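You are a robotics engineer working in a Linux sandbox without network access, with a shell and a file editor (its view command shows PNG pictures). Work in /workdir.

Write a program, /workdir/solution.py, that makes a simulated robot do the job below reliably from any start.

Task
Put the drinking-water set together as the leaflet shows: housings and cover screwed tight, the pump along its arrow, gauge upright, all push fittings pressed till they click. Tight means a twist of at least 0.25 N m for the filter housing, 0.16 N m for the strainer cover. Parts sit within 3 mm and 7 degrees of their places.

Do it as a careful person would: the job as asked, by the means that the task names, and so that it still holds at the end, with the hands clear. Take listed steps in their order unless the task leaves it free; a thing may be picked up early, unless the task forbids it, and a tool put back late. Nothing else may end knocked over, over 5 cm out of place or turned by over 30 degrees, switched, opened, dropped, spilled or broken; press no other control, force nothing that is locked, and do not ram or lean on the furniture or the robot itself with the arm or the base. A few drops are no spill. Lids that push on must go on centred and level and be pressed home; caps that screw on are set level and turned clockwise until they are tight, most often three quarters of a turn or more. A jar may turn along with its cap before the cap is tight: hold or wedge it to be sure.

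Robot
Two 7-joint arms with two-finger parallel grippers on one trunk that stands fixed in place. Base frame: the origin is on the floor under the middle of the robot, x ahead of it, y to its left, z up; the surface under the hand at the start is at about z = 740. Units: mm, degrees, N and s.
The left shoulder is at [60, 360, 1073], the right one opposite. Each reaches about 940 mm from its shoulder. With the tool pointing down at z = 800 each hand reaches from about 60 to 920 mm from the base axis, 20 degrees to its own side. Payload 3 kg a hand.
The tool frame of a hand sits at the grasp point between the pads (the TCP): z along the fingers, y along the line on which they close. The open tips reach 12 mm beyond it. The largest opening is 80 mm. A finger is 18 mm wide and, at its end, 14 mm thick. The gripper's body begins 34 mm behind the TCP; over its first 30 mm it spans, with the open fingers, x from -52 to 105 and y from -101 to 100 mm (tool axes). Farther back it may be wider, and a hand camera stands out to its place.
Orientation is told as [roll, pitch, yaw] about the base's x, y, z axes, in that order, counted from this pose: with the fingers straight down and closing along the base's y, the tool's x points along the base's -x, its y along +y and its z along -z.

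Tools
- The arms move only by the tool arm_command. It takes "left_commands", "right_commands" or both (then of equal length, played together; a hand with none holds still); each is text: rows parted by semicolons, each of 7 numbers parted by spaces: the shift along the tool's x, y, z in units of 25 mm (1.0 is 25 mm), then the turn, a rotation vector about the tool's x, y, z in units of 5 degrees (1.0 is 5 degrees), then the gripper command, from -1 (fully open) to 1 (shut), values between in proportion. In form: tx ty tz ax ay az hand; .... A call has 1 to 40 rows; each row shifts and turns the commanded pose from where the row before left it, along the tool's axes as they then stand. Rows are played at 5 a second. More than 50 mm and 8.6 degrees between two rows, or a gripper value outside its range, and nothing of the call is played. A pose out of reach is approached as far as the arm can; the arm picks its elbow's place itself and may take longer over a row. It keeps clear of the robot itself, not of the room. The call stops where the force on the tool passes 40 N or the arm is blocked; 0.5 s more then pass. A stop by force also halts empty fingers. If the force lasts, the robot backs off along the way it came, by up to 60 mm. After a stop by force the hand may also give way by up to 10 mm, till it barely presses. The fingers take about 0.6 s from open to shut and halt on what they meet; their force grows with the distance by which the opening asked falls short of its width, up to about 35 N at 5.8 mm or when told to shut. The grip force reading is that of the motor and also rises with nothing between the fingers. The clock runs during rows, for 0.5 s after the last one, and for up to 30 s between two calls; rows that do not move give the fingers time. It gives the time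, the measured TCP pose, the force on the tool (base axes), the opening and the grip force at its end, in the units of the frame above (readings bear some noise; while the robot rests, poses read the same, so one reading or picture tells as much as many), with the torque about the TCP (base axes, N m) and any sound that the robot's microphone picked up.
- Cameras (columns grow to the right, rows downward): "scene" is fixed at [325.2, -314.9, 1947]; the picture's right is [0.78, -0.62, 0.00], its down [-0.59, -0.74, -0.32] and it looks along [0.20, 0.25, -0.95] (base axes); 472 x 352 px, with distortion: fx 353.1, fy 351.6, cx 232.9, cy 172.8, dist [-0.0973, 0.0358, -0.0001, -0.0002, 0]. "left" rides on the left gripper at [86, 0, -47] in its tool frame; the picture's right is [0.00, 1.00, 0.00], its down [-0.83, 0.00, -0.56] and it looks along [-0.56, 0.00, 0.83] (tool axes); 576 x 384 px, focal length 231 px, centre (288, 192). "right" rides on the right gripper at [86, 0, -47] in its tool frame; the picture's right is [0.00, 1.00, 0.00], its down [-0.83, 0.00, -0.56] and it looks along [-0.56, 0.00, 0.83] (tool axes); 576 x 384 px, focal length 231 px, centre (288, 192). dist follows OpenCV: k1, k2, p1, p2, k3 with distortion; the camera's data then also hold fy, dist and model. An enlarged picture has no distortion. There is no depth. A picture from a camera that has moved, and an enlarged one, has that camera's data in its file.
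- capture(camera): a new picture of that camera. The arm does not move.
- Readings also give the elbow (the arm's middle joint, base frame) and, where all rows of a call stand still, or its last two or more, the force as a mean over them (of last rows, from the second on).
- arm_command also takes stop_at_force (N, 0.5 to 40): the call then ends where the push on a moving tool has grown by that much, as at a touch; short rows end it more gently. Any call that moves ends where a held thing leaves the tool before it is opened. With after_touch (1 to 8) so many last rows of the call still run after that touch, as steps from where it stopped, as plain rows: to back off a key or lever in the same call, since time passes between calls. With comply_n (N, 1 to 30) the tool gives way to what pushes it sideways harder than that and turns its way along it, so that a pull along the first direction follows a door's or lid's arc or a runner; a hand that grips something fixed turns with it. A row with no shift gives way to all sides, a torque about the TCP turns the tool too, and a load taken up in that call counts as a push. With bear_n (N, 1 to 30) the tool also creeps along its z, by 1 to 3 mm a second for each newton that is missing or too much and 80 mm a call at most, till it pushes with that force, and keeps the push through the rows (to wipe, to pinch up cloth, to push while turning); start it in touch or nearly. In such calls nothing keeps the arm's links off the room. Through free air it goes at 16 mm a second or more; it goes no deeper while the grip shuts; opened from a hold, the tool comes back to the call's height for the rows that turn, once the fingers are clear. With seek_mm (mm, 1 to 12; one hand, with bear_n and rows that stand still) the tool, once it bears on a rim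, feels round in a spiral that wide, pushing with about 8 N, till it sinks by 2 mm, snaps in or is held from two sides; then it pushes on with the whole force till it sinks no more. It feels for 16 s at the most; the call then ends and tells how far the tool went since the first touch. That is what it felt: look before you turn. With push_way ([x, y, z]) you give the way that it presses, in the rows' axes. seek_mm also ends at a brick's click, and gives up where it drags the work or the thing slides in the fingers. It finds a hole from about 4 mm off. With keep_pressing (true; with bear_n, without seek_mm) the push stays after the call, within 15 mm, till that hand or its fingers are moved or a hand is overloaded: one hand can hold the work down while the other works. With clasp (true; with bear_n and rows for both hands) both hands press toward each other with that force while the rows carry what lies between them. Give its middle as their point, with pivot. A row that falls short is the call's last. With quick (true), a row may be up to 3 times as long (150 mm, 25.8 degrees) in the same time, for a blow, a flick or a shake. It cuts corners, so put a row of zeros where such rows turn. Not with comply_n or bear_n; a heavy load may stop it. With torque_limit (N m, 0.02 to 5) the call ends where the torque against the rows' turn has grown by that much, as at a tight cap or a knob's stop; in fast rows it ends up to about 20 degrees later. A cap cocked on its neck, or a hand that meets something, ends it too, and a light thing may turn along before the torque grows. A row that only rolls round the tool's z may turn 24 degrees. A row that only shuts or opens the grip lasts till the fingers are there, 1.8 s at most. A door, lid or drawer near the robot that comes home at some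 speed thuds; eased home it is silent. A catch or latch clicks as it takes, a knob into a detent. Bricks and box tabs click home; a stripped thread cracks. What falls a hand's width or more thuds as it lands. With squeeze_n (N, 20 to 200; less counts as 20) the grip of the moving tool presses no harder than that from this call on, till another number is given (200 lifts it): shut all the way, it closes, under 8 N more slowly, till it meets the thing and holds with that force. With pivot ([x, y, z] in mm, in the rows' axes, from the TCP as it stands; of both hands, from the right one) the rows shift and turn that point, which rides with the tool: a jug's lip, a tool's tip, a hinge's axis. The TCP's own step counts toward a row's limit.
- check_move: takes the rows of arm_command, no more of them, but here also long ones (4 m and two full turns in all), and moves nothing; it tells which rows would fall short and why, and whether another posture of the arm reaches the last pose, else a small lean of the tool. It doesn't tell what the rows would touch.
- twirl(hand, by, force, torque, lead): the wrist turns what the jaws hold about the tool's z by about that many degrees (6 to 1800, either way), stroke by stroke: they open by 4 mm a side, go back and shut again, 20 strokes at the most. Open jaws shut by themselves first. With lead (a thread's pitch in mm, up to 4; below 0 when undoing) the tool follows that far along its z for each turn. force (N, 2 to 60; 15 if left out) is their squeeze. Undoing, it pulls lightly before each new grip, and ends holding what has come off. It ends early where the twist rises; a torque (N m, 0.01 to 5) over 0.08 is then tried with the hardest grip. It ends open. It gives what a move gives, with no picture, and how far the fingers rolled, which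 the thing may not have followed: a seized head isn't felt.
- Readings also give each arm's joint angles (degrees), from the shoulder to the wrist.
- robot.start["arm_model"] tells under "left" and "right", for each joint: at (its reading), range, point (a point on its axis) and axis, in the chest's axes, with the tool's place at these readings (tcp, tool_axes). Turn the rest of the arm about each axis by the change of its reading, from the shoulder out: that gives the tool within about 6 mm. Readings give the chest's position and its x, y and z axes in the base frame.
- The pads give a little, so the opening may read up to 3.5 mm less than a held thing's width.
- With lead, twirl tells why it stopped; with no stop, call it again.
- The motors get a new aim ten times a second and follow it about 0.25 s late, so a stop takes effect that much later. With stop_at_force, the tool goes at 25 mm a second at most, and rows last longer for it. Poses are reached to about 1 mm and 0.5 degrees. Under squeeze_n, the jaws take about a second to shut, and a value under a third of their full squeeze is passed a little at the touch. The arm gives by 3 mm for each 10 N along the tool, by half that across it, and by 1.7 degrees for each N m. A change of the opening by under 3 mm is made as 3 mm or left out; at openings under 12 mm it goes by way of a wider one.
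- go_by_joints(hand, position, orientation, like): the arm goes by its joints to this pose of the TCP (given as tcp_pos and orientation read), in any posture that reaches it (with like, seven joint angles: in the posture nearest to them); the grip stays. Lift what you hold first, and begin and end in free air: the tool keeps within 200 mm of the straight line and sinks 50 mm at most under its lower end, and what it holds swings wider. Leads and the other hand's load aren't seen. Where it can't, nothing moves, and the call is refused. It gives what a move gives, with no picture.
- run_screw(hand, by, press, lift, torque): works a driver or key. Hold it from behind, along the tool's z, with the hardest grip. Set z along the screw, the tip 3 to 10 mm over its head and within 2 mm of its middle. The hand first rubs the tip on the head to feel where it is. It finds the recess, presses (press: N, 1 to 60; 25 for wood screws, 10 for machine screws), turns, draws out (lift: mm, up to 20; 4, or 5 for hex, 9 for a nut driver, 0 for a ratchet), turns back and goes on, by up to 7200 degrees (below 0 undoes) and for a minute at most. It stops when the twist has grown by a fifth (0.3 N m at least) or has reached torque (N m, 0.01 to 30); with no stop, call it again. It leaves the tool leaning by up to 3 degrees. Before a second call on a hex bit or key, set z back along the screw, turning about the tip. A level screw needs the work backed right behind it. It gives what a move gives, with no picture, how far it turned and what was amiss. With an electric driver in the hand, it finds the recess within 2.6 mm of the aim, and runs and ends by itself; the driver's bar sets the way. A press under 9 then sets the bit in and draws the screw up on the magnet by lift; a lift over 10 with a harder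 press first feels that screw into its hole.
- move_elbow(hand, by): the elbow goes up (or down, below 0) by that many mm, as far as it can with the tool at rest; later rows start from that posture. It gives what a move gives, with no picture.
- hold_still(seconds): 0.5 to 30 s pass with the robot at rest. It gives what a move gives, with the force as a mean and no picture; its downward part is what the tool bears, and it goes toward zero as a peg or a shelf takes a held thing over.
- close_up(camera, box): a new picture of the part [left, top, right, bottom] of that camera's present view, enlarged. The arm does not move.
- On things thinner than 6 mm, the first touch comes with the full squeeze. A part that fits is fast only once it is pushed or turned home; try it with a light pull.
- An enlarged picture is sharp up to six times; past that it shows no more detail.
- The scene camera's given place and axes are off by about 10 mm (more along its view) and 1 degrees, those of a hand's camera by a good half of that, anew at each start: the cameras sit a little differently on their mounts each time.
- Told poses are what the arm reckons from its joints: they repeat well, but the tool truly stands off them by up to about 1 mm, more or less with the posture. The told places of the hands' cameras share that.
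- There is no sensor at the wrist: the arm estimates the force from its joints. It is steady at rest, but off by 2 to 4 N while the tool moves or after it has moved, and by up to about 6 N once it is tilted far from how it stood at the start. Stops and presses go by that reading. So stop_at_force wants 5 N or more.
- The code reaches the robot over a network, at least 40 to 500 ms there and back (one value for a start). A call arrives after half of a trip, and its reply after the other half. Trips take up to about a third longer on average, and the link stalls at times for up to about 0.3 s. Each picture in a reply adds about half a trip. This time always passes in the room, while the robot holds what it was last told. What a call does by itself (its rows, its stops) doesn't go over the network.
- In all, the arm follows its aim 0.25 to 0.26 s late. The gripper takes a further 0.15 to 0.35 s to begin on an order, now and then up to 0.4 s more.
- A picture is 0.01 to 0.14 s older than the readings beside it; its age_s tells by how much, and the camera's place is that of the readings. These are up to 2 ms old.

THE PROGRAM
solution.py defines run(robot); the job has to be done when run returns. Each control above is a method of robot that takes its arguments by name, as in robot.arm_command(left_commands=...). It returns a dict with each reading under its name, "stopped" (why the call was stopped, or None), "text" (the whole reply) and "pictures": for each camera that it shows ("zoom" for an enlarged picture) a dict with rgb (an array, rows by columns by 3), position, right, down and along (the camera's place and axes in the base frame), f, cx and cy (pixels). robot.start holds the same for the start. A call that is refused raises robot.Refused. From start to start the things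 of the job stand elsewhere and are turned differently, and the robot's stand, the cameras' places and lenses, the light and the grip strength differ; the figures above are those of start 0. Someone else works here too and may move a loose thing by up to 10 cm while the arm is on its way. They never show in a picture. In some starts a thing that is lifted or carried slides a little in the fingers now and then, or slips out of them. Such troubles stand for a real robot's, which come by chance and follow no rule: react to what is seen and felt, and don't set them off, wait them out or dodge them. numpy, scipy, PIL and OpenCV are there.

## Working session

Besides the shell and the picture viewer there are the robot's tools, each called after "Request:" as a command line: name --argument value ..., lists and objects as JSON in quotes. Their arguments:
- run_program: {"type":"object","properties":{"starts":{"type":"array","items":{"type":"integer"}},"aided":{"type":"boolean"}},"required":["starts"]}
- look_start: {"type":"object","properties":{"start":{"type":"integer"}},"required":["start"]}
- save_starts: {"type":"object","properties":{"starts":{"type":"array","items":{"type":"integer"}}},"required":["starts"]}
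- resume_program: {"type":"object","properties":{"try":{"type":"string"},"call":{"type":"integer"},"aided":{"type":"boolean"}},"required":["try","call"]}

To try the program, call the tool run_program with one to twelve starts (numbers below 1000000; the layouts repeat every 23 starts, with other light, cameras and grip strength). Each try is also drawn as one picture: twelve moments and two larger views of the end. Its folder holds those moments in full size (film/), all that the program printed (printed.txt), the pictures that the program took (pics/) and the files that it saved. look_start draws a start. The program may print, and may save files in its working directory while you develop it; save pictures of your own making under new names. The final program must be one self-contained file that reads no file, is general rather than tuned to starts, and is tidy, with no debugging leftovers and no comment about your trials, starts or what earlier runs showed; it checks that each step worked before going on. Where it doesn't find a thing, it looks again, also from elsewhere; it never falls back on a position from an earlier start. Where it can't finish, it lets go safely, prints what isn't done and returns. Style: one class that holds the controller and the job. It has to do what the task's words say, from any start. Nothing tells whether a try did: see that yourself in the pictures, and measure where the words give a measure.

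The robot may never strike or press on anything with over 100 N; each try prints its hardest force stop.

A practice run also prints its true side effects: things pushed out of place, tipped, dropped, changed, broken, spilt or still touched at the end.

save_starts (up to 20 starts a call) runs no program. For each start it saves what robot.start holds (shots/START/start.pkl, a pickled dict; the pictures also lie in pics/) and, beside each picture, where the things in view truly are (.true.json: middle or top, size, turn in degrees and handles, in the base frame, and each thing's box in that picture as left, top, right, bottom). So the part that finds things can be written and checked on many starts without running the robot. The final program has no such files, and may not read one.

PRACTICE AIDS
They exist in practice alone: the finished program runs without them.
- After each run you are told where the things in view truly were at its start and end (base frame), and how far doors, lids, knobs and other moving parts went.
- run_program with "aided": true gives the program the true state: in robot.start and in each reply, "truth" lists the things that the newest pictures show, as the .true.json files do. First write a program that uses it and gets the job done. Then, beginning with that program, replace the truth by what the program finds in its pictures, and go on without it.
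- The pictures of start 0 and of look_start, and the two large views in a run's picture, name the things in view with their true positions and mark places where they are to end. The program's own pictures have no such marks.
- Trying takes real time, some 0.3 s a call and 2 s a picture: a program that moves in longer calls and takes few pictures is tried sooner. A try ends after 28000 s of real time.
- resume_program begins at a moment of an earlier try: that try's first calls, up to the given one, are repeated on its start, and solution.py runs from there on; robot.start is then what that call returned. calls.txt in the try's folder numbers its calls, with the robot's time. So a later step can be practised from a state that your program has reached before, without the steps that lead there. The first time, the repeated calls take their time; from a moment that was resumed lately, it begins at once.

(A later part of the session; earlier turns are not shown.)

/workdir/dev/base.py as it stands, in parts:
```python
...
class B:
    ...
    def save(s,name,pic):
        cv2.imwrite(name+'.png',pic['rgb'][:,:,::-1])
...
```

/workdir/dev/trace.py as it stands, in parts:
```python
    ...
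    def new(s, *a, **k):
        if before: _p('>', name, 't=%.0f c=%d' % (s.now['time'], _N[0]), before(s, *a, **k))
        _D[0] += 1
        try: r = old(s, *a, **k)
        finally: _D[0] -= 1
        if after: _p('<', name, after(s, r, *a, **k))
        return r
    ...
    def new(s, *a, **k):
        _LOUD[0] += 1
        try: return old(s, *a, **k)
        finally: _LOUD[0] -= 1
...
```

```bash
cd /workdir && cat src/50_arm.py src/60_room.py; cat dev/trace.py dev/mk.py dev/sim.py
```

```text
# ---------------------------------------------------------------- the arms

SIDES = {"left": -1, "right": 1}
SHOULDERS = {"left": np.array([60.0, 360.0, 1073.0]), "right": np.array([60.0, -360.0, 1073.0])}
UPPER_ARM, FOREARM = np.array([82.5, 0, 316]), np.array([-82.5, 0, 384])
WRIST_OFFSET, HAND_LENGTH = 88.0, 207.0
LIMITS = np.array([[-164, -99, -164, 33, -164, -33, -209], [164, 99, 164, 174, 164, 179, 119]], float)
EASY_JOINTS, EASY_RANGE = np.array([0, 15, 0, 105, 0, 65, -45]), np.array([110, 90, 60, 100, 100, 90, 190])


def about(axis, angles):
    """Rotation matrices about y (axis 1) or z (axis 2)."""
    radians = np.radians(angles)
    result = np.zeros(np.shape(angles) + (3, 3))
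    a, b = (axis + 1) % 3, (axis + 2) % 3
    result[..., axis, axis] = 1
    result[..., a, a] = result[..., b, b] = np.cos(radians)
    result[..., b, a], result[..., a, b] = np.sin(radians), -np.sin(radians)
    return result


def arm_at(hand, joints):
    """The elbow, the wrist and the tool's pose at given joint readings."""
    q = np.moveaxis(joints * np.where(np.arange(7) % 2, 1, SIDES[hand]), -1, 0)
    upper = about(2, q[0]) @ about(1, q[1]) @ about(2, q[2])
    lower = upper @ about(1, q[3])
    last = lower @ about(2, q[4]) @ about(1, q[5])
    elbow = SHOULDERS[hand] + upper @ UPPER_ARM
    wrist = elbow + lower @ FOREARM
    return Record(elbow=elbow, wrist=wrist, tool=pose(wrist + last @ (-WRIST_OFFSET, 0, HAND_LENGTH), last @ about(2, q[6])))


def posture(hand, tools, like=None):
    """For each tool pose the easiest joint readings, or those nearest to others, and their strain (inf: out of reach)."""
    tools = np.reshape(tools, (-1, 1, 4, 4))
    seventh = np.arange(LIMITS[0, 6] + 8, LIMITS[1, 6] - 5, 5.0)
    last = tools[..., :3, :3] @ about(2, -SIDES[hand] * seventh)
    back = SHOULDERS[hand] - tools[..., :3, 3] + last @ (-WRIST_OFFSET, 0, HAND_LENGTH)
    x, y, z = np.moveaxis((back[..., None] * last).sum(-2), -1, 0)
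    cosine = (norm(back) ** 2 - norm(UPPER_ARM) ** 2 - norm(FOREARM) ** 2) / (2 * norm(UPPER_ARM) * norm(FOREARM))
    fourth = np.degrees(np.arccos(np.clip(cosine, -1, 1))) + angle_between(UPPER_ARM, FOREARM)
    u, _, w = np.moveaxis(-FOREARM - about(1, -fourth) @ UPPER_ARM, -1, 0)
    swing = np.degrees(np.arcsin(np.clip(-y / u, -1, 1)))
    options = []
    for fifth in (swing, wrap(180 - swing)):
        sixth = wrap(np.degrees(np.arctan2(u * np.cos(np.radians(fifth)), w) - np.arctan2(x, z)) - 70) + 70
        upper = last @ about(1, -sixth) @ about(2, -fifth) @ about(1, -fourth)
        first, third = heading(upper[..., 2]), heading(upper[..., 2, :] * (-1, 1, 1))
        flip = np.abs(first) + np.abs(third) > 180
        second = np.degrees(np.arccos(np.clip(upper[..., 2, 2], -1, 1))) * (1 - 2 * flip)
        joints = np.stack([SIDES[hand] * wrap(first + 180 * flip), second, SIDES[hand] * wrap(third + 180 * flip), fourth,
                           SIDES[hand] * fifth, sixth, seventh + 0 * x], -1)
        room = np.minimum(joints - LIMITS[0], LIMITS[1] - joints)
        elbow_rise = upper[..., 2, :] @ UPPER_ARM + 0.45 * back[..., 2]
        strain = (((joints - EASY_JOINTS) / EASY_RANGE) ** 2 + 3 * ramp(room, 25, 0) ** 2).sum(-1) + 3 * ramp(elbow_rise, 150, 0) ** 2
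        possible = (np.abs(y) < np.abs(u)) & (room.min(-1) > 2) & (elbow_rise > 0)
        options.append((joints, np.where(possible, strain, np.inf)))
    joints, strain = (np.concatenate(part, 1) for part in zip(*options))
    choice = strain if like is None else 0.2 * strain + (((joints - np.reshape(like, (-1, 1, 7))) / 40) ** 2).sum(-1)
    best = np.arange(len(tools)), choice.argmin(1)
    return Record(joints=joints[best], strain=strain[best])


def rows_through(poses, stride, swing=8.0):
    """The shifts and turns of command rows that lead straight from each pose to the next."""
    rows = []
    for start, end in zip(poses, poses[1:]):
        shift, twist = end[:3, 3] - start[:3, 3], turn_of(start[:3, :3].T @ end[:3, :3])
        count = int(max(1, np.ceil(norm(shift) / stride), np.ceil(norm(twist) / swing)))
        for i in range(count):
            axes = start[:3, :3] @ turn(twist * i / count)
            rows.append([*(axes.T @ shift / count / 25), *(twist / count / 5)])
    return rows


def rows_text(rows):
    return "; ".join(" ".join(f"{value:.4f}" for value in row) for row in rows)


def straight_pieces(places):
    """The ends of the fewest like pieces of a way, none of which bulges or sags much."""
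    for count in (1, 2, 3, 4, 6):
        ends = np.linspace(0, len(places) - 1, count + 1).astype(int)
        pieces = [places[a:b + 1] for a, b in zip(ends, ends[1:])]
        if all(norm(piece - np.linspace(piece[0], piece[-1], len(piece))).max() < 160 and piece[:, 2].min() > piece[[0, -1], 2].min() - 35
               for piece in pieces):
            break
    return ends[1:]


CAMERA_TILT, FOCAL, PICTURE = 34.2, 231.0, np.array([576, 384])
CAMERA = pose((86, 0, -47), turn(-CAMERA_TILT * Y) @ turn(90 * Z))


def looking(point, bearing, slant, distance, above=10.0):
    """The tool pose whose camera sees a point from a bearing and a slant, so many degrees above its middle."""
    axes = turn(bearing * Z) @ turn((CAMERA_TILT - above - slant) * Y) @ DOWN
    eye = np.asarray(point, float) + turn(bearing * Z) @ turn(-slant * Y) @ (distance * Z)
    return pose(eye - axes @ CAMERA[:3, 3], axes)


# ---------------------------------------------------------------- room for the hand

MAP_CORNER, MAP_CELL, MAP_SIZE = np.array([100.0, -900.0]), 2.0, (600, 900)
MARGINS, MARGIN_COSTS = (2, 4, 8, 16), (np.inf, 2.0, 1.0, 0.3)
LEG_COST, LIFT = 5.0, 110.0


def height_maps(things, floor=TABLE, filled=None):
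    """The heights of the things' tops, for each margin once, raised and widened by it.

    Posts and sockets that go into or round the thing filled are left out.
    """
    heights = np.zeros(MAP_SIZE, np.float32)
    for thing in things:
        back = inverse(thing.frame)
        for solid in thing.sort.solids:
            corners = carry(thing.frame, solid.corners)
            top = np.append(corners.mean(0)[:2], corners[:, 2].max())
            if filled and distance_to(filled.sort.solids, carry(inverse(filled.frame), top)) < 0:
                continue
            low, high = np.clip((np.array([corners.min(0), corners.max(0)])[:, :2] - MAP_CORNER) // MAP_CELL + [[0], [2]], 0, MAP_SIZE).astype(int)
            window = heights[low[0]:high[0], low[1]:high[1]]
            cells = MAP_CORNER + MAP_CELL * (low + np.moveaxis(np.indices(window.shape), 0, -1))
            enter, leave = crossing(solid, carry(back, np.insert(cells, 2, top[2], axis=2)), -back[:3, 2])
            window[:] = np.maximum(window, (top[2] - enter) * (enter < leave))
    discs = [cv2.getStructuringElement(cv2.MORPH_ELLIPSE, (int(2 * margin / MAP_CELL) + 1,) * 2) for margin in MARGINS]
    return [np.maximum(cv2.dilate(heights, disc) + margin / 2, floor) for disc, margin in zip(discs, MARGINS)]


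def headroom(maps, points):
    """For each map and each set of points, how far the set stays over the map."""
    cells = np.clip(np.rint((points[..., :2] - MAP_CORNER) / MAP_CELL), 0, np.array(MAP_SIZE) - 1).astype(np.int32)
    index = cells[..., 0] * MAP_SIZE[1] + cells[..., 1]
    return np.array([(points[..., 2] - heights.ravel()[index]).min(-1) for heights in maps])


def band(profile, low, high, spacing):
    """Points on the skin of a profile in x and z that is drawn out along y."""
    corners = np.array(profile, float)
    rim = np.vstack([np.linspace(a, b, int(np.ceil(norm(b - a) / spacing)), endpoint=False) for a, b in zip(corners, np.roll(corners, 1, 0))])
    return np.vstack([np.insert(rim, 1, y, axis=1) for y in np.linspace(low, high, int(np.ceil((high - low) / spacing)) + 1)])


FINGER = np.vstack([band([(x, z) for x, _, z in solid.corners[[0, 1, 5, 4]]], *solid.corners[[0, 2], 1], 7) for solid in finger_solids(0)[3:]])
PALM = np.vstack([band([(-20, -36), (20, -36), (20, -55), (-20, -55)], -102, 102, 11),
                  band([(-21, -75), (21, -75), (22, -145), (-22, -145)], -102, 102, 24),
                  band([(-52, -45), (-20, -45), (-20, -85), (-52, -85)], -17, 17, 12),
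                  band([(100, -52), (112, -71), (93, -85), (20, -102), (20, -90), (76, -66)], -17, 17, 12),
                  *(circle(45, (0, 0, z), count=12) for z in (-112, -160, -210, -260))])
BOWL = np.vstack([circle(np.cos(dip), (0, 0, -np.sin(dip)), count=count) for dip, count in ((0, 12), (0.7, 10), (1.3, 4))])


def hand_points(tools, *openings):
    """Points on the hand at tool poses, with the fingers at each of the openings."""
    fingers = [carry(tools, FINGER * (1, side, 1)) + side * np.reshape(opening, (-1, 1, 1)) / 2 * tools[:, None, :3, 1]
               for opening in openings for side in (-1, 1)]
    return np.concatenate([carry(tools, PALM)] + fingers, 1)


def wrist_points(arm):
    """Points on the lower side of the wrist and the forearm."""
    forearm = arm.elbow - arm.wrist
    return np.concatenate([(arm.wrist + share * forearm)[:, None] + radius * BOWL for share, radius in ((0, 85), (0.3, 75), (0.6, 75))], 1)


def backed_off(tools, distance=35.0):
    """Tool poses drawn back as steeply as the fingers can slide off what is between them."""
    return shifted(tools, distance * unit(Z - tools[..., 2:3, 1] * tools[..., :3, 1]))


def tool_costs(maps, tools, widths, openings):
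    """For each hand and tool pose how awkward it is to come down there; inf where it can't be done."""
    widths, openings = (np.broadcast_to(values, len(tools)) for values in (widths, openings))
    tilts = angle_between(tools[:, :3, 2], -Z)
    distances = np.array([norm(tools[:, :3, 3] - HAND_LENGTH * tools[:, :3, 2] - shoulder) for shoulder in SHOULDERS.values()])
    costs = np.where(distances < 805, (tilts / 75) ** 2 + 6 * ramp(tilts, 50, 80) + np.maximum(-tools[:, 2, 0], 0), np.inf)
    for part in batches(np.isfinite(costs).any(0)):
        touching = headroom(maps, hand_points(tools[part], widths[part], openings[part])) < 1
        costs[:, part] += np.where(touching.T, MARGIN_COSTS, 0).max(1)
    for part in batches(np.isfinite(costs).any(0) & (np.abs(tools[:, 2, 1]) > 0.1)):
        costs[:, part] += np.where(headroom(maps[:1], hand_points(backed_off(tools[part]), openings[part]))[0] < 1, np.inf, 0)
    for cost, hand in zip(costs, SIDES):
        for lift in (0, LIFT):
            for part in batches(np.isfinite(cost)):
                stance = posture(hand, shifted(tools[part], lift * Z))
                clear = headroom(maps[-1:], wrist_points(arm_at(hand, stance.joints)))[0] > 0
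                cost[part] += np.where(clear, 0.25 * stance.strain, np.inf)
    return costs


def batches(chosen, size=1000):
    numbers = np.flatnonzero(chosen)
    return [numbers[first:first + size] for first in range(0, len(numbers), size)]


def plan_route(maps, hand, joints, tool, openings, load):
    """Joint readings along the lowest way by the joints to over a tool pose; None if no way is clear.

    The way begins over the tool's present place. load: the points of a held thing in the tool's frame.
    """
    start = arm_at(hand, joints).tool
    levels = np.arange(min(start[2, 3], tool[2, 3]), 1150, 20.0)
    ends = [posture(hand, shifted(end, np.maximum(levels - end[2, 3], 0)[:, None] * Z), like)
            for end, like in ((start, joints), (tool, posture(hand, tool).joints))]
    for level, first, last, strain in zip(levels, ends[0].joints, ends[1].joints, ends[0].strain + ends[1].strain):
        path = np.linspace(joints if level <= start[2, 3] else first, last, 37)
        arm = arm_at(hand, path)
        points = np.concatenate([hand_points(arm.tool, *openings), wrist_points(arm), carry(arm.tool, load)], 1)
        if np.isfinite(strain) and headroom(maps[-1:], points).min() > 12:
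            return path
    return None


# ---------------------------------------------------------------- planning

def hold_costs(maps, sort, holds, frames, steepest, letting_go=False):
    """For a thing at each of the poses and each mode (a hand and a hold): the cost and the tool's pose.

    steepest: how far the line on which the jaws close may slope.
    """
    spins = pose(axes=about(2, np.arange(sort.spins) * 360 / sort.spins))
    tools = frames[:, None, None] @ spins @ np.array([hold.frame for hold in holds])[:, None]
    slopes = np.abs(tools[..., 2, 1])
    usable = (slopes < steepest) & (tools[..., 2, 2] < -0.2)
    widths, openings, extras = np.array([(hold.release - 9, hold.release, hold.cost) if letting_go else (hold.width, hold.opening, hold.cost)
                                         for hold in holds]).T[:, np.nonzero(usable)[1]]
    costs = np.full((len(SIDES),) + usable.shape, np.inf)
    costs[:, usable] = tool_costs(maps, tools[usable], widths, openings) + extras / 2 + 6 * slopes[usable]
    tools = np.take_along_axis(tools[None], costs.argmin(-1)[..., None, None, None], 3)[:, :, :, 0]
    return Record(costs=np.hstack(costs.min(-1)), tools=np.concatenate(tools, 1))


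def body_points(thing):
    """Points a little inside a resting thing's skin."""
    model = thing.sort.shape
    points = carry(thing.frame, np.vstack([outline(model, 1e4 * axis)[0] for axis in (X, Y)]))
    return points - 4 * unit((points - carry(thing.frame, model.middle)) * (1, 1, 0)) + 3 * Z


def pick_costs(others, thing, thorough=True):
    """For each mode the cost and the tool's pose for taking a thing; a lying round one may be turned by the closing jaws."""
    sort, maps = thing.sort, height_maps(others)
    best = hold_costs(maps, sort, sort.holds, thing.frame[None], 0.55)
    if thorough and best.costs.min() > 3.5 and sort.spins == ROUND and abs(thing.frame[2, 2]) < 0.3:
        own, openings = height_maps([thing], floor=0)[:1], [hold.opening for hold in sort.holds] * len(SIDES)
        for skew, share in [(0, 0)] + [(skew, share) for skew in (-22, -16, -9, 9, 16, 22) for share in (0.15, 0.5, 0.85)]:
            pivot = pose(carry(thing.frame, 2 * share * sort.shape.middle))
            turned = Record(sort=sort, frame=pivot @ pose(axes=turn(skew * Z)) @ inverse(pivot) @ thing.frame)
            if headroom(maps[:1], body_points(turned))[0] > 0:
                more = hold_costs(maps, sort, sort.holds, turned.frame @ pose(axes=about(2, [0, 5, 10])), 0.55)
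                for costs, tools in zip(more.costs + (2 + abs(skew) / 10 if skew else 0), more.tools):
                    better = (costs < best.costs[0]) & (headroom(own, hand_points(tools, openings))[0] > 0)
                    best.costs[0, better], best.tools[0, better] = costs[better], tools[better]
    return Record(costs=best.costs[0], tools=best.tools[0])


def pick_cost(others, thing, thorough=True):
    return pick_costs(others, thing, thorough).costs.min()


def lay_poses(maps, sort, count=12):
    """Poses in which a thing may be put down on the roomiest spots of the table."""
    room = cv2.distanceTransform(np.uint8(maps[0] <= TABLE), cv2.DIST_L2, 5)[::5, ::5] * MAP_CELL
    grid = MAP_CORNER + 5 * MAP_CELL * np.moveaxis(np.indices(room.shape), 0, -1)
    near = (grid[..., 0] > 380) & (np.min([norm(grid - shoulder[:2]) for shoulder in SHOULDERS.values()], 0) < 700) & (np.abs(grid[..., 1]) < 480)
    appeal = np.where(near & (room > min(sort.shape.reach, 45) + 22), np.minimum(room, 100) - 0.2 * norm(grid - (520, 0)), -np.inf)
    frames = []
    while count and np.isfinite(appeal.max()):
        cell = np.unravel_index(appeal.argmax(), appeal.shape)
        for rest in sort.rests[:sort.lays]:
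            repeats = sort.spins if abs(rest[2, 2]) > 0.99 else 1
            frames += [resting(sort.shape, turn(yaw * Z) @ rest, grid[cell], TABLE) for yaw in np.arange(0, 360 / repeats, 30)]
        appeal[norm(grid - grid[cell]) < 80] = -np.inf
        count -= 1
    return np.array(frames).reshape(-1, 4, 4)


def plan_leg(others, sort, holds, starting, goal, lay=False):
    """The next carry on the cheapest way to the goal; None if there is no way.

    starting: what it costs to begin in each mode. With lay, this carry has to end on the table.
    """
    final = hold_costs(height_maps(others, filled=Record(sort=sort, frame=goal)), sort, holds, goal[None], 0.55, letting_go=True)
    onward, direct = np.full(len(starting), np.inf), final.costs[0] + (np.inf if lay else 0)
    if (starting + direct).min() > starting.min() + LEG_COST:
        maps = height_maps(others)
        spots = lay_poses(maps, sort)
        laid = hold_costs(maps, sort, holds, spots, 0.2)
        for _ in range(3 * bool(len(spots))):
            remaining = (laid.costs + np.minimum(final.costs[0], onward)).min(1) + LEG_COST * (3 if sort is GAUGE else 1)
            onward = (laid.costs + remaining[:, None]).min(0)
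    total = starting + np.minimum(direct, onward)
    mode = total.argmin()
    if not np.isfinite(total[mode]):
        return None
    hold, last = holds[mode % len(holds)], direct[mode] <= onward[mode]
    tool = final.tools[0, mode] if last else laid.tools[(laid.costs[:, mode] + remaining).argmin(), mode]
    return Record(cost=total[mode], mode=mode, hand=list(SIDES)[mode // len(holds)], hold=hold, last=last, target=tool @ inverse(hold.frame))


def pushers(middle, way, top):
    """Tool poses and openings for pushing a thing one way, each at many places along that way."""
    bearings = [heading(middle - shoulder) for shoulder in SHOULDERS.values()]
    bearings = [0, *bearings, *(bearing + wrap(4 * (heading(way) - bearing)) / 4 for bearing in bearings)]
    axes = np.array([turn(bearing * Z) @ turn(-tilt * Y) @ DOWN @ turn(yaw * Z)
                     for bearing in np.unique(np.round(bearings)) for tilt in (0, 12, 22, 30, 38) for yaw in range(0, 360, 90)])
    for opening in (0.0, 80.0):
        lowest = hand_points(pose(axes=axes), opening)[..., 2].min(1)
        for height in (2.5, 0.3 * (top - TABLE), 0.55 * (top - TABLE)):
            places = middle * (1, 1, 0) + (TABLE + height - lowest)[:, None, None] * Z + np.arange(-96, 50, 3.0)[:, None] * way
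            yield from ((tools, opening) for tools in pose(places, axes[:, None]))


def plan_push(others, thing):
    """A straight push with the fingers that leaves a thing where it can be taken; None if there is none."""
    sort, middle, hull = thing.sort, carry(thing.frame, thing.sort.shape.middle), carry(thing.frame, thing.sort.shape.hull)
    maps, own, best = height_maps(others), height_maps([thing], floor=0)[:1], None
    body, distances = body_points(thing), np.arange(10, 220, 10.0)
    for axis in thing.frame[:3, :3].T[np.abs(thing.frame[2, :3]) < 0.5]:
        rolls = sort.spins == ROUND and abs(axis @ thing.frame[:3, 2]) + abs(thing.frame[2, 2]) < 0.5
        for way in unit(np.outer((1, -1), axis * (1, 1, 0))):
            free = np.minimum.accumulate(headroom(maps[:1], body + distances[:, None, None] * way)[0]) > 0
            gains = np.array([pick_cost(others, Record(sort=sort, frame=shifted(thing.frame, distance * way)), False) + distance / 30 + 3 * rolls
                              if clear and distance % 20 == 0 else np.inf for distance, clear in zip(distances, free)])
            if not np.isfinite(gains.min()):
                continue
            for tools, opening in pushers(middle, way, hull[:, 2].max()):
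                gaps = headroom(own, hand_points(tools, opening))[0]
                starts = np.flatnonzero((np.minimum(gaps[:-7], gaps[1:-6]) > 0) & (gaps[2:-5] <= 0) & (gaps[7:] < -8))
                for start in tools[starts]:
                    path = shifted(start, np.append(0, distances + 7)[:, None] * way)
                    if headroom(maps[:1], hand_points(path[:1], opening)).min() < 1:
                        continue
                    totals = np.maximum.accumulate(tool_costs(maps, path, opening, opening), 1)[:, 1:] + gains
                    totals += opening / 40 + 10 * np.abs(start[:3, :2].T @ way).min()
                    side, index = np.unravel_index(totals.argmin(), totals.shape)
                    if totals.min() < (best.cost if best else np.inf):
                        best = Record(cost=totals.min(), hand=list(SIDES)[side], opening=opening, tool=start, end=path[index + 1],
                                      target=shifted(thing.frame, distances[index] * way))
    return best




# ---------------- dev tracing
import time as _time, pickle as _pickle, traceback as _tb
np.set_printoptions(precision=1, suppress=True, linewidth=220)
_D = [0]
_N = [0]
_PIC = [0]
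def _f(fr):
    if fr is None: return 'None'
    return '%s ax%s yaw%.0f' % (fr[:3, 3], np.round(fr[:3, 2] * 100), heading(fr[:3, 0]))
def _desc(t): return '%d%s%s' % (round(angle_between(t[:3, 2], -Z)), '' if abs(t[2, 0]) < .05 else 'h' if t[2, 0] > 0 else 'l', 'r' if abs(t[2, 1]) > .1 else '')
def _p(*a): print('  ' * _D[0] + ' '.join(str(x) for x in a), flush=True)
def _wrap(name, before=None, after=None):
    old = getattr(Assembler, name)
    def new(s, *a, **k):
        if before: _p('>', name, 't=%.0f c=%d' % (s.now['time'], _N[0]), before(s, *a, **k))
        _D[0] += 1
        try: r = old(s, *a, **k)
        finally: _D[0] -= 1
        if after: _p('<', name, after(s, r, *a, **k))
        return r
    setattr(Assembler, name, new)
_oldcall = Assembler.call
def _call(s, control, **k):
    _N[0] += 1
    try: r = _oldcall(s, control, **k)
    except s.robot.Refused as e:
        _p('REFUSED', control, e); raise
    o = {a: b for a, b in k.items() if not a.endswith('commands') and a not in ('position', 'orientation', 'like', 'hand')}
    if r or s.now.get('heard') or control == 'twirl' or 'bear_n' in o or 'squeeze_n' in o:
        _p('.', control, o, 'c=%d t=%.1f' % (_N[0], s.now['time']), 'tcp', s.read('tcp_pos'), 'F', s.read('force'), 'w', s.read('grip_width'), 'heard', s.now.get('heard'), 'rolled', s.now.get('fingers rolled'), 'STOP', r and r.split(': ')[-1][:48])
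    return r
Assembler.call = _call
_oldview = Assembler.view_of
def _view(s, p):
    _N[0] += 1; _PIC[0] += 1
    return _oldview(s, p)
Assembler.view_of = _view
_LOUD = [0]
_oldfit = fit_pose
_FITS = []
def fit_pose(views, model, frame, spread, **k):
    r = _oldfit(views, model, frame, spread, **k)
    if _LOUD[0]:
        _p('fit pic%d' % _PIC[0], 'plate' if model is PLATE else '', 'score %.2f n%d' % (r.score, r.count), r.values)
        v = views[0]
        im = np.clip(v.rgb[:, :, ::-1], 0, 255).astype('u1').copy()
        for q in seen_edges(v, model, r.frame).spots: cv2.circle(im, tuple((q * 8).round().astype(int).tolist()), 5, (0, 255, 255), -1, cv2.LINE_AA, 3)
        _FITS.append(1); cv2.imwrite('f%03d_%d.jpg' % (_PIC[0], len(_FITS)), im, [1, 80])
    return r
def _loud(name):
    old = getattr(Assembler, name)
    def new(s, *a, **k):
        _LOUD[0] += 1
        try: return old(s, *a, **k)
        finally: _LOUD[0] -= 1
    setattr(Assembler, name, new)
for _n in ('measure', 'sight_seat', 'check_hold'): _loud(_n)
def _state(s):
    return dict(mounts=s.mounts, plates=s.plates, bench=s.bench, hand=s.hand, openings=s.openings, things=[(t.sort.name, t.frame, t.lost, t.loose) for t in s.things])
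def _save(s, *a, **k):
    _pickle.dump(_state(s), open('state%04d.pkl' % _N[0], 'wb')); return ''
_wrap('survey', lambda s: '', lambda s, r: _save(s) + str({h: (s.mounts[h][:3, 3], turn_of(s.mounts[h][:3, :3]), _f(s.plates[h])) for h in SIDES}) + ''.join('\n    %s %s' % (t.sort.name, _f(t.frame)) for t in s.things))
_wrap('mount', lambda s, st: _save(s) + '%d %s' % (st.number, st.sort.name), lambda s, r, st: r)
_wrap('bring', lambda s, l: '%s %s %s>%s mode %d cost %.1f last %s from %s to %s' % (l.thing.sort.name, l.hand, _desc(l.tool), _desc(l.target @ l.hold.frame), l.mode, l.cost, l.last, _f(l.thing.frame), _f(l.target)), lambda s, r, l: r)
_wrap('shove', lambda s, p: '%s %s %s open %d by %s' % (p.thing.sort.name, p.hand, _desc(p.tool), p.opening, (p.target - p.thing.frame)[:3, 3]), lambda s, r, p: _f(p.thing.frame))
_wrap('take', None, lambda s, r, l: '%s %s w %s' % (r, _f(l.thing.frame), s.read('grip_width')))
_wrap('seek', lambda s, t: t.sort.name, lambda s, r, t: '%s %s' % (t.lost, _f(t.frame)))
_wrap('lower', None, lambda s, r, tool, *a: '%s off %s F %s' % (r, (s.tool() - tool)[:3, 3], s.read('force')))
_wrap('is_seated', None, lambda s, r, t, st: '%s %s' % (r, carry(inverse(s.goal_of(st, st.seat, s.plates[s.hand])), t.frame[:3, 3])))
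_wrap('replan_held', lambda s, l, lay: 'grip off %s %s' % ((s.held.grip - l.hold.frame)[:3, 3], turn_of(l.hold.frame[:3, :3].T @ s.held.grip[:3, :3])), lambda s, r, l, lay: l.last)
_wrap('screw', lambda s, *a: '', lambda s, r, *a: r)
_wrap('press', lambda s, *a: '', lambda s, r, *a: r)
_wrap('set_down', lambda s: '')
_wrap('look_round', lambda s, p, *a: p)
_oldmatch = match
def match(views, sort, *a):
    h = _oldmatch(views, sort, *a)
    _p('match', sort.name, h and '%.2f %.2f %s %s' % (h.share, h.score, h.sure, _f(h.frame)))
    return h
_oldcal = calibrate
def calibrate(v, p):
    r = _oldcal(v, p); _p('calibrate', len(v), r and (r.score, r.values, np.sqrt(np.diag(r.doubt)))); return r
_KINDS = {k.name: k for k in [BASE, LEAFLET] + SEARCH_ORDER}
def run(robot):
    s = Assembler(robot)
    try:
        if RESUME:
            st = _pickle.loads(bytes.fromhex(RESUME))
            def survey():
                s.mounts, s.plates, s.bench, s.hand, s.openings, s.floor = st['mounts'], st['plates'], st['bench'], st['hand'], st['openings'], TABLE
                for name, fr, lost, loose in st['things']:
                    s.note(_KINDS[name], fr); s.things[-1].lost, s.things[-1].loose = lost, loose
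            s.survey = survey
            _N[0] = st['calls']
            if st['first']: s.clear_the_back = lambda: None
        else: st = dict(first=0)
        old = s.mount
        s.mount = lambda step: old(step) if st['first'] <= step.number < UNTIL else step.number == UNTIL and _save(s) or True
        if 'experiment' in globals(): s.survey(); experiment(s)
        else: s.run()
    except Exception:
        print(_tb.format_exc())
    print('cpu %.0f calls %d' % (_time.process_time(), _N[0]))
"""mk.py [rundir call] [--until N] : builds a traced solution.py (optionally resuming from a saved state)"""
import sys,glob,pickle,re,os,py_compile
a=sys.argv[1:]; until=99
if '--until' in a: i=a.index('--until'); until=int(a[i+1]); del a[i:i+2]
res=''; exp=''
if '--exp' in a: i=a.index('--exp'); exp=open(a[i+1]).read(); del a[i:i+2]
if a:
    d=glob.glob('/workdir/runs/%s*'%a[0])[0]; st=pickle.load(open(glob.glob(d+'/**/state%04d.pkl'%int(a[1]),recursive=True)[0],'rb')); st['calls']=int(a[1])
    st['first']=sum(1 for n,f,l,loose in st['things'] if not loose)-4
    for h in ('mounts','plates'): st[h]={k:v.tolist() for k,v in st[h].items()}
    res=pickle.dumps(st,protocol=2) and None
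    import numpy as np
    for h in ('mounts','plates'): st[h]={k:np.array(v) for k,v in st[h].items()}
    res=pickle.dumps(st).hex()
src=''.join(open(f).read() for f in sorted(glob.glob('/workdir/src/*.py')))
open('/workdir/solution.py','w').write(src+open('/workdir/dev/trace.py').read()+'RESUME=%r\nUNTIL=%d\n'%(res,until)+exp)
py_compile.compile('/workdir/solution.py',doraise=True)
import sys; sys.path.insert(0,'/workdir/dev')
from lib import *
K={k.name:k for k in [BASE,LEAFLET]+SEARCH_ORDER}
def desc(t): return '%d%s%s'%(round(angle_between(t[:3,2],-Z)),'' if abs(t[2,0])<.05 else 'h' if t[2,0]>0 else 'l','r' if abs(t[2,1])>.1 else '')
def nm(s): return s.name[:2]+s.name.split()[-1][:2]
class S(Assembler):
    out=''
    def bring(s,l):
        sk=angle_between((l.tool@inverse(l.hold.frame))[:3,2],l.thing.frame[:3,2]); s.out+=' skew%.0f'%sk if sk>2 else ''; s.hand=l.hand; l.thing.frame=l.target
        if l.cost>4.5 or not l.last: s.out+=' %s:%s%s>%s(%.0f)%s'%(nm(l.thing.sort),l.hand[0].upper(),desc(l.tool),desc(l.target@l.hold.frame),l.cost,'.'*int(l.last))
        return l.last
    def shove(s,p):
        s.out+=' PUSH %s %s%s o%d %s(%.0f)'%(nm(p.thing.sort),p.hand[0].upper(),desc(p.tool),p.opening,(p.target-p.thing.frame)[:2,3].round(),p.cost); p.thing.frame=p.target
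    def screw(s,*a): return True
    press=screw
for n in sys.argv[1:]:
    t0=time.time(); s=S(Record(start={})); F=pickle.load(open('/workdir/dev/found/%s.pkl'%n,'rb'))
    for name,f in F: s.note(K[name],f)
    s.plates={h:dict(F)['base plate'] for h in SIDES}; s.floor=TABLE; s.clear_the_back(); s.out+=' ||'
    for st in STEPS:
        if not s.mount(st):
            th=[x for x in s.things if x.sort is st.sort and x.loose][0]; s.out+=' FAIL %s%s'%(nm(th.sort),th.frame[:2,3].round()); th.loose=False; th.frame=s.goal_of(st,st.seat)
    print(n,'%.0fs'%(time.time()-t0),s.out,flush=True)
```

```bash
cd /workdir && ls runs | tail -20; ls runs/039_start4 | head -30; for s in 4 6 8 9; do echo == $s; grep -n -A28 "> mount.* [012] seal ring" runs/039_start$s/printed.txt | cut -c1-200 | head -70; done | head -150
```

```text
028_start0
029_start0
030_start0
031_start0
032_start0
033_start0
034_start0
035_start12
035_start2
035_start5
035_start7
036_start5
037_start12
038_start12
039_start1
039_start10
039_start4
039_start6
039_start8
039_start9
calls.txt
f018_1.jpg
f019_2.jpg
f019_3.jpg
f019_4.jpg
f020_5.jpg
f037_6.jpg
f038_7.jpg
f038_8.jpg
f038_9.jpg
f039_10.jpg
f039_11.jpg
f040_12.jpg
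f040_13.jpg
f040_14.jpg
f041_15.jpg
f058_16.jpg
f059_17.jpg
f059_18.jpg
f059_19.jpg
f060_20.jpg
f093_21.jpg
f094_22.jpg
f094_23.jpg
f094_24.jpg
f095_25.jpg
f096_26.jpg
f097_27.jpg
f097_28.jpg
f097_29.jpg
== 4
47:> mount t=76 c=36 0 seal ring
48-  > bring t=76 c=36 seal ring left 0>0 mode 0 cost 2.3 last True from [707.5 402.1 747. ] ax[  0.   0. 100.] yaw-14 to [712.6  38.4 779.8] ax[  0.  -0. 100.] yaw-75
49-      fit pic18  score 0.77 n201 [-0.3  0.1 -0.5  0.  -0.1  0. ]
50-      . arm_command {'squeeze_n': 200} c=48 t=103.8 tcp [707.9 402.1 752.8] F [-0.5 -1.2  1.4] w 34.9 heard None rolled None STOP None
51-    < take True [707.2 402.1 746.6] ax[ -0.   0. 100.] yaw-14 w 34.9
52-    fit pic19  score 0.49 n186 [ 0.7  0.7 -0.4 -0.1 -0.  -0. ]
53-    fit pic19  score 0.51 n182 [-2.9  0.7  3.   0.   4.9  0.2]
54-    fit pic19 plate score 0.54 n340 [-0.3 -1.2  0.3  0.   0.1 -0.1]
55-    < lower True off [ 0.9  0.1 -1.6] F [-0.5  1.6  4.9]
56-      fit pic20  score 0.18 n135 [-1.6 -1.5  1.5  0.   0.1 -0. ]
57-      > seek t=124 c=61 seal ring
58-looking for the seal ring
59-        > look_round t=124 c=61 [712.6  37.7 740. ]
60-        match seal ring None
61-        match seal ring None
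62-        match seal ring None
63-        match seal ring None
64-        match seal ring None
65-        match seal ring None
66-      < seek True [712.6  37.7 762.6] ax[  0.   0. 100.] yaw-75
67-    < is_seated False [ 0.1 -0.7 -1.2]
68-  < bring False
69-  > bring t=188 c=97 seal ring left 0>0 mode 0 cost 3.1 last True from [617.8 396.1 747.1] ax[ -0.   0. 100.] yaw4 to [712.6  38.4 779.8] ax[  0.  -0. 100.] yaw-75
70-      fit pic37  score 0.79 n200 [-0.3  0.  -0.6  0.  -0.   0. ]
71-      . arm_command {'squeeze_n': 200} c=107 t=205.7 tcp [617.5 395.8 752.8] F [ 0.1 -1.5  0.5] w 34.4 heard None rolled None STOP None
72-    < take True [617.4 396.1 746.5] ax[ -0.   0. 100.] yaw4 w 34.4
73-    fit pic38  score 0.49 n183 [ 0.   0.4 -0.9 -0.1 -0.2 -0.1]
74-    fit pic38  score 0.52 n178 [-2.1  0.4 -0.5 -0.3  1.1 -0.2]
75-    fit pic38 plate score 0.53 n338 [-0.5 -1.4  0.1  0.   0.  -0.1]
--
115:> mount t=339 c=188 1 seal ring
116-  > seek t=339 c=188 seal ring
117-looking for the seal ring
118-    > look_round t=339 c=188 [712.5  37.4 740. ]
119-    match seal ring None
120-    match seal ring None
121-    match seal ring None
122-    match seal ring None
123-    match seal ring None
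124-    match seal ring None
125-  < seek True [712.5  37.4 762.4] ax[  0.  -0. 100.] yaw-75
126-< mount False
127:> mount t=405 c=223 2 seal ring
128-  > seek t=405 c=223 seal ring
129-looking for the seal ring
130-    > look_round t=405 c=223 [712.5  37.4 740. ]
131-    match seal ring None
132-    match seal ring None
133-    match seal ring None
134-    match seal ring None
135-    match seal ring None
136-    match seal ring None
137-  < seek True [712.5  37.4 762.4] ax[  0.  -0. 100.] yaw-75
138-< mount False
139-> mount t=471 c=257 3 white cartridge
140-  > bring t=471 c=257 white cartridge left 15h>15h mode 3 cost 1.2 last True from [504.4 345.8 739.9] ax[ -0.  -0. 100.] yaw8 to [712.6  38.4 784.8] ax[  0.  -0. 100.] yaw60
141-      fit pic93  score 0.86 n243 [ 0.3 -0.7 -0.5 -0.4 -0.1 -0.2]
142-      . arm_command {'squeeze_n': 20} c=269 t=490.8 tcp [504.8 344.9 794.9] F [ 0.1 -0.1  1.9] w 33.0 heard None rolled None STOP None
143-    < take True [504.7 344.8 739.3] ax[ -0.   0. 100.] yaw8 w 33.0
144-    fit pic94  score 0.64 n199 [-0.2  0.6 -0.3 -0.2 -0.2 -0.1]
145-    fit pic94  score 0.63 n201 [-1.6  0.6  0.1 -0.2  0.9 -0. ]
146-    fit pic94 plate score 0.55 n303 [ 0.5 -0.5  0.3  0.  -0.   0. ]
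147-      . arm_command {'stop_at_force': 7} c=278 t=505.5 tcp [713.2  38.8 838.2] F [-0.5 -1.1  3.6] w 32.8 heard None rolled None STOP the force on the tool changed by as much as was 
148-    < lower True off [ 0.1 -0.1 -0.8] F [-0.5 -1.1  3.6]
149-      fit pic95  score 0.58 n191 [-0.3 -0.3 -0.9  0.1  0.1  0. ]
150-    < is_seated True [ 0.2 -0.7 -0.6]
151-  < bring True
152-< mount True
153-white cartridge: in place
154-> mount t=510 c=282 4 black cartridge
== 6
59:> mount t=105 c=57 0 seal ring
60-  > bring t=105 c=57 seal ring left 0>0 mode 0 cost 2.3 last True from [672.9 409.5 747.7] ax[  0.   0. 100.] yaw4 to [761.5  88.3 779. ] ax[  0.   0. 100.] yaw-60
61-      fit pic19  score 0.75 n202 [-0.5 -0.2 -0.6  0.  -0.  -0. ]
62-      . arm_command {'squeeze_n': 200} c=67 t=119.5 tcp [672.6 409.2 753.4] F [ 1.2 -1.1  2.9] w 34.0 heard None rolled None STOP None
63-    < take True [672.5 409.3 747. ] ax[  0.   0. 100.] yaw4 w 34.0
64-    fit pic20  score 0.43 n181 [ 0.4 -0.4  2.  -0.   0.4 -0.1]
65-    fit pic20  score 0.51 n180 [-2.2 -0.3 -1.  -0.1  0.3 -0.1]
66-    fit pic20 plate score 0.50 n303 [-0.5 -0.7 -0.3 -0.   0.   0.1]
67-    < lower True off [-0.  -0.4 -2.8] F [ 0.  -1.5  1.4]
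68-      fit pic21  score 0.62 n149 [-0.1  1.   0.3 -0.2 -0.3  0. ]
69-    < is_seated True [-0.5  0.3 -0. ]
70-  < bring True
71-< mount True
72-seal ring: in place
73:> mount t=136 c=80 1 seal ring
74-  > bring t=136 c=80 seal ring left 15h>15h mode 3 cost 2.9 last True from [760.  386.  747.5] ax[  0.   0. 100.] yaw4 to [761.4   0.3 779.1] ax[  0.   0. 100.] yaw15
75-      fit pic22  score 0.71 n201 [-0.2  0.9 -0.4  0.   0.1 -0. ]
76-      . arm_command {'squeeze_n': 200} c=94 t=153.8 tcp [759.9 387.1 754.8] F [0.4 0.3 1.4] w 36.1 heard None rolled None STOP None
77-    < take True [759.9 386.9 747.1] ax[  0.   0. 100.] yaw4 w 36.1
78-    fit pic23  score 0.57 n179 [-0.2 -0.3  0.4 -0.2 -0.2 -0.5]
79-    fit pic23  score 0.58 n180 [-0.3 -0.3  0.5 -0.2 -0.3 -0.8]
80-    fit pic23 plate score 0.58 n296 [-0.1  0.5  0.7 -0.   0.  -0. ]
81-    < lower True off [-0.1  0.  -2.5] F [ 0.7 -1.9  1.5]
82-      fit pic24  score 0.24 n152 [-1.   1.6  0.8  0.1  0.  -0. ]
83-      > seek t=170 c=107 seal ring
84-looking for the seal ring
85-        > look_round t=170 c=107 [761.6   0.5 740. ]
86-        match seal ring None
87-        match seal ring None
88-        match seal ring None
89-        match seal ring None
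90-        match seal ring None
91-        match seal ring None
92-      < seek True [761.6   0.5 763.7] ax[  0.  -0. 100.] yaw15
93-    < is_seated False [0.2 0.2 0.6]
94-  < bring False
95-  > bring t=229 c=142 seal ring left 0>0 mode 1 cost 3.8 last True from [586.  432.9 747.7] ax[ -0.   0. 100.] yaw19 to [761.4   0.3 779.1] ax[  0.   0. 100.] yaw105
96-      fit pic41  score 0.79 n200 [-0.1  0.1 -0.6  0.  -0.   0. ]
97-      . arm_command {'squeeze_n': 200} c=155 t=246.0 tcp [585.6 432.6 753.8] F [ 0.3 -1.   2.4] w 36.1 heard None rolled None STOP None
98-    < take True [586.  433.  747.1] ax[ -0.   0. 100.] yaw19 w 36.1
99-    fit pic42  score 0.54 n179 [-1.5 -0.4 -0.4 -0.1  1.  -0.1]
100-    fit pic42  score 0.39 n181 [-4.3 -0.1  4.2 -0.7  7.  -0.4]
101-    fit pic42 plate score 0.67 n310 [-0.8 -0.6  0.3 -0.   0.   0.1]
--
108:> mount t=261 c=166 2 seal ring
109-  > seek t=261 c=166 seal ring
110-looking for the seal ring
111-    > look_round t=261 c=166 [761.6   0.5 740. ]
112-    match seal ring None
113-    match seal ring None
114-    match seal ring None
115-    match seal ring None
116-    match seal ring None
117-    match seal ring None
118-  < seek True [761.6   0.5 763.7] ax[  0.  -0. 100.] yaw15
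119-< mount False
120-> mount t=322 c=201 3 white cartridge
121-  > bring t=322 c=201 white cartridge left 45h>45h mode 7 cost 3.0 last True from [947.1 375.  740. ] ax[  0.  -0. 100.] yaw21 to [761.6  88.3 784. ] ax[  0.   0. 100.] yaw45
122-      fit pic60  score 0.86 n167 [-0.8  0.2 -0.8 -0.1  0.2  0.1]
123-      . arm_command {'squeeze_n': 20} c=212 t=341.1 tcp [946.3 376.  793.5] F [ 0.6 -0.8  0.8] w 33.1 heard None rolled None STOP None
124-    < take True [946.1 375.1 739.2] ax[  0.   0. 100.] yaw21 w 33.1
125-    fit pic61  score 0.85 n156 [ 0.3 -0.8  0.3  0.1  0.1  0.1]
126-    fit pic61  score 0.65 n193 [ 2.5 -0.9  1.3  0.4  6.4  0.4]
127-    fit pic61 plate score 0.72 n268 [ 0.   0.4  0.7 -0.   0.  -0. ]
128-    < lower True off [ 0.3 -0.  -1.5] F [-2.1  1.2  5. ]
129-      fit pic62  score 0.77 n123 [ 0.4 -0.5 -1.4  0.4 -0.1 -0. ]
130-    < is_seated True [ 0.5  0.2 -0.7]
131-  < bring True
132-< mount True
133-white cartridge: in place
== 8
56:> mount t=111 c=58 0 seal ring
57-  > bring t=111 c=58 seal ring left 15h>15h mode 3 cost 3.6 last True from [680.9 264.1 747.8] ax[  0.   0. 100.] yaw29 to [762.2 -61.8 779.5] ax[  0.  -0. 100.] yaw-15
58-      fit pic19  score 0.81 n200 [ 0.9 -0.  -0.3  0.  -0.1  0. ]
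59-      . arm_command {'squeeze_n': 200} c=68 t=127.0 tcp [681.7 264.6 755.7] F [-1.3 -0.4  1. ] w 34.8 heard None rolled None STOP None
60-    < take True [681.8 264.  747.5] ax[ -0.  -0. 100.] yaw29 w 34.8
61-    fit pic20  score 0.53 n181 [ 0.1  0.4 -0.1 -0.2 -0.2 -0.8]
62-    fit pic20  score 0.55 n179 [-0.   0.3  0.1 -0.4 -0.4 -1.3]
```

```bash
cd /workdir && python3 - <<'E'
from PIL import Image
import glob
fs=['runs/039_start4/f020_*.jpg','runs/039_start6/f021_*.jpg','runs/039_start6/f024_*.jpg','runs/039_start4/f019_2.jpg']
ims=[Image.open(sorted(glob.glob(f))[0]).resize((768,512)) for f in fs]
m=Image.new('RGB',(1536,1024))
for i,im in enumerate(ims): m.paste(im,((i%2)*768,(i//2)*512))
m.save('/tmp/m.png')
E
```

```text
(no output)
```

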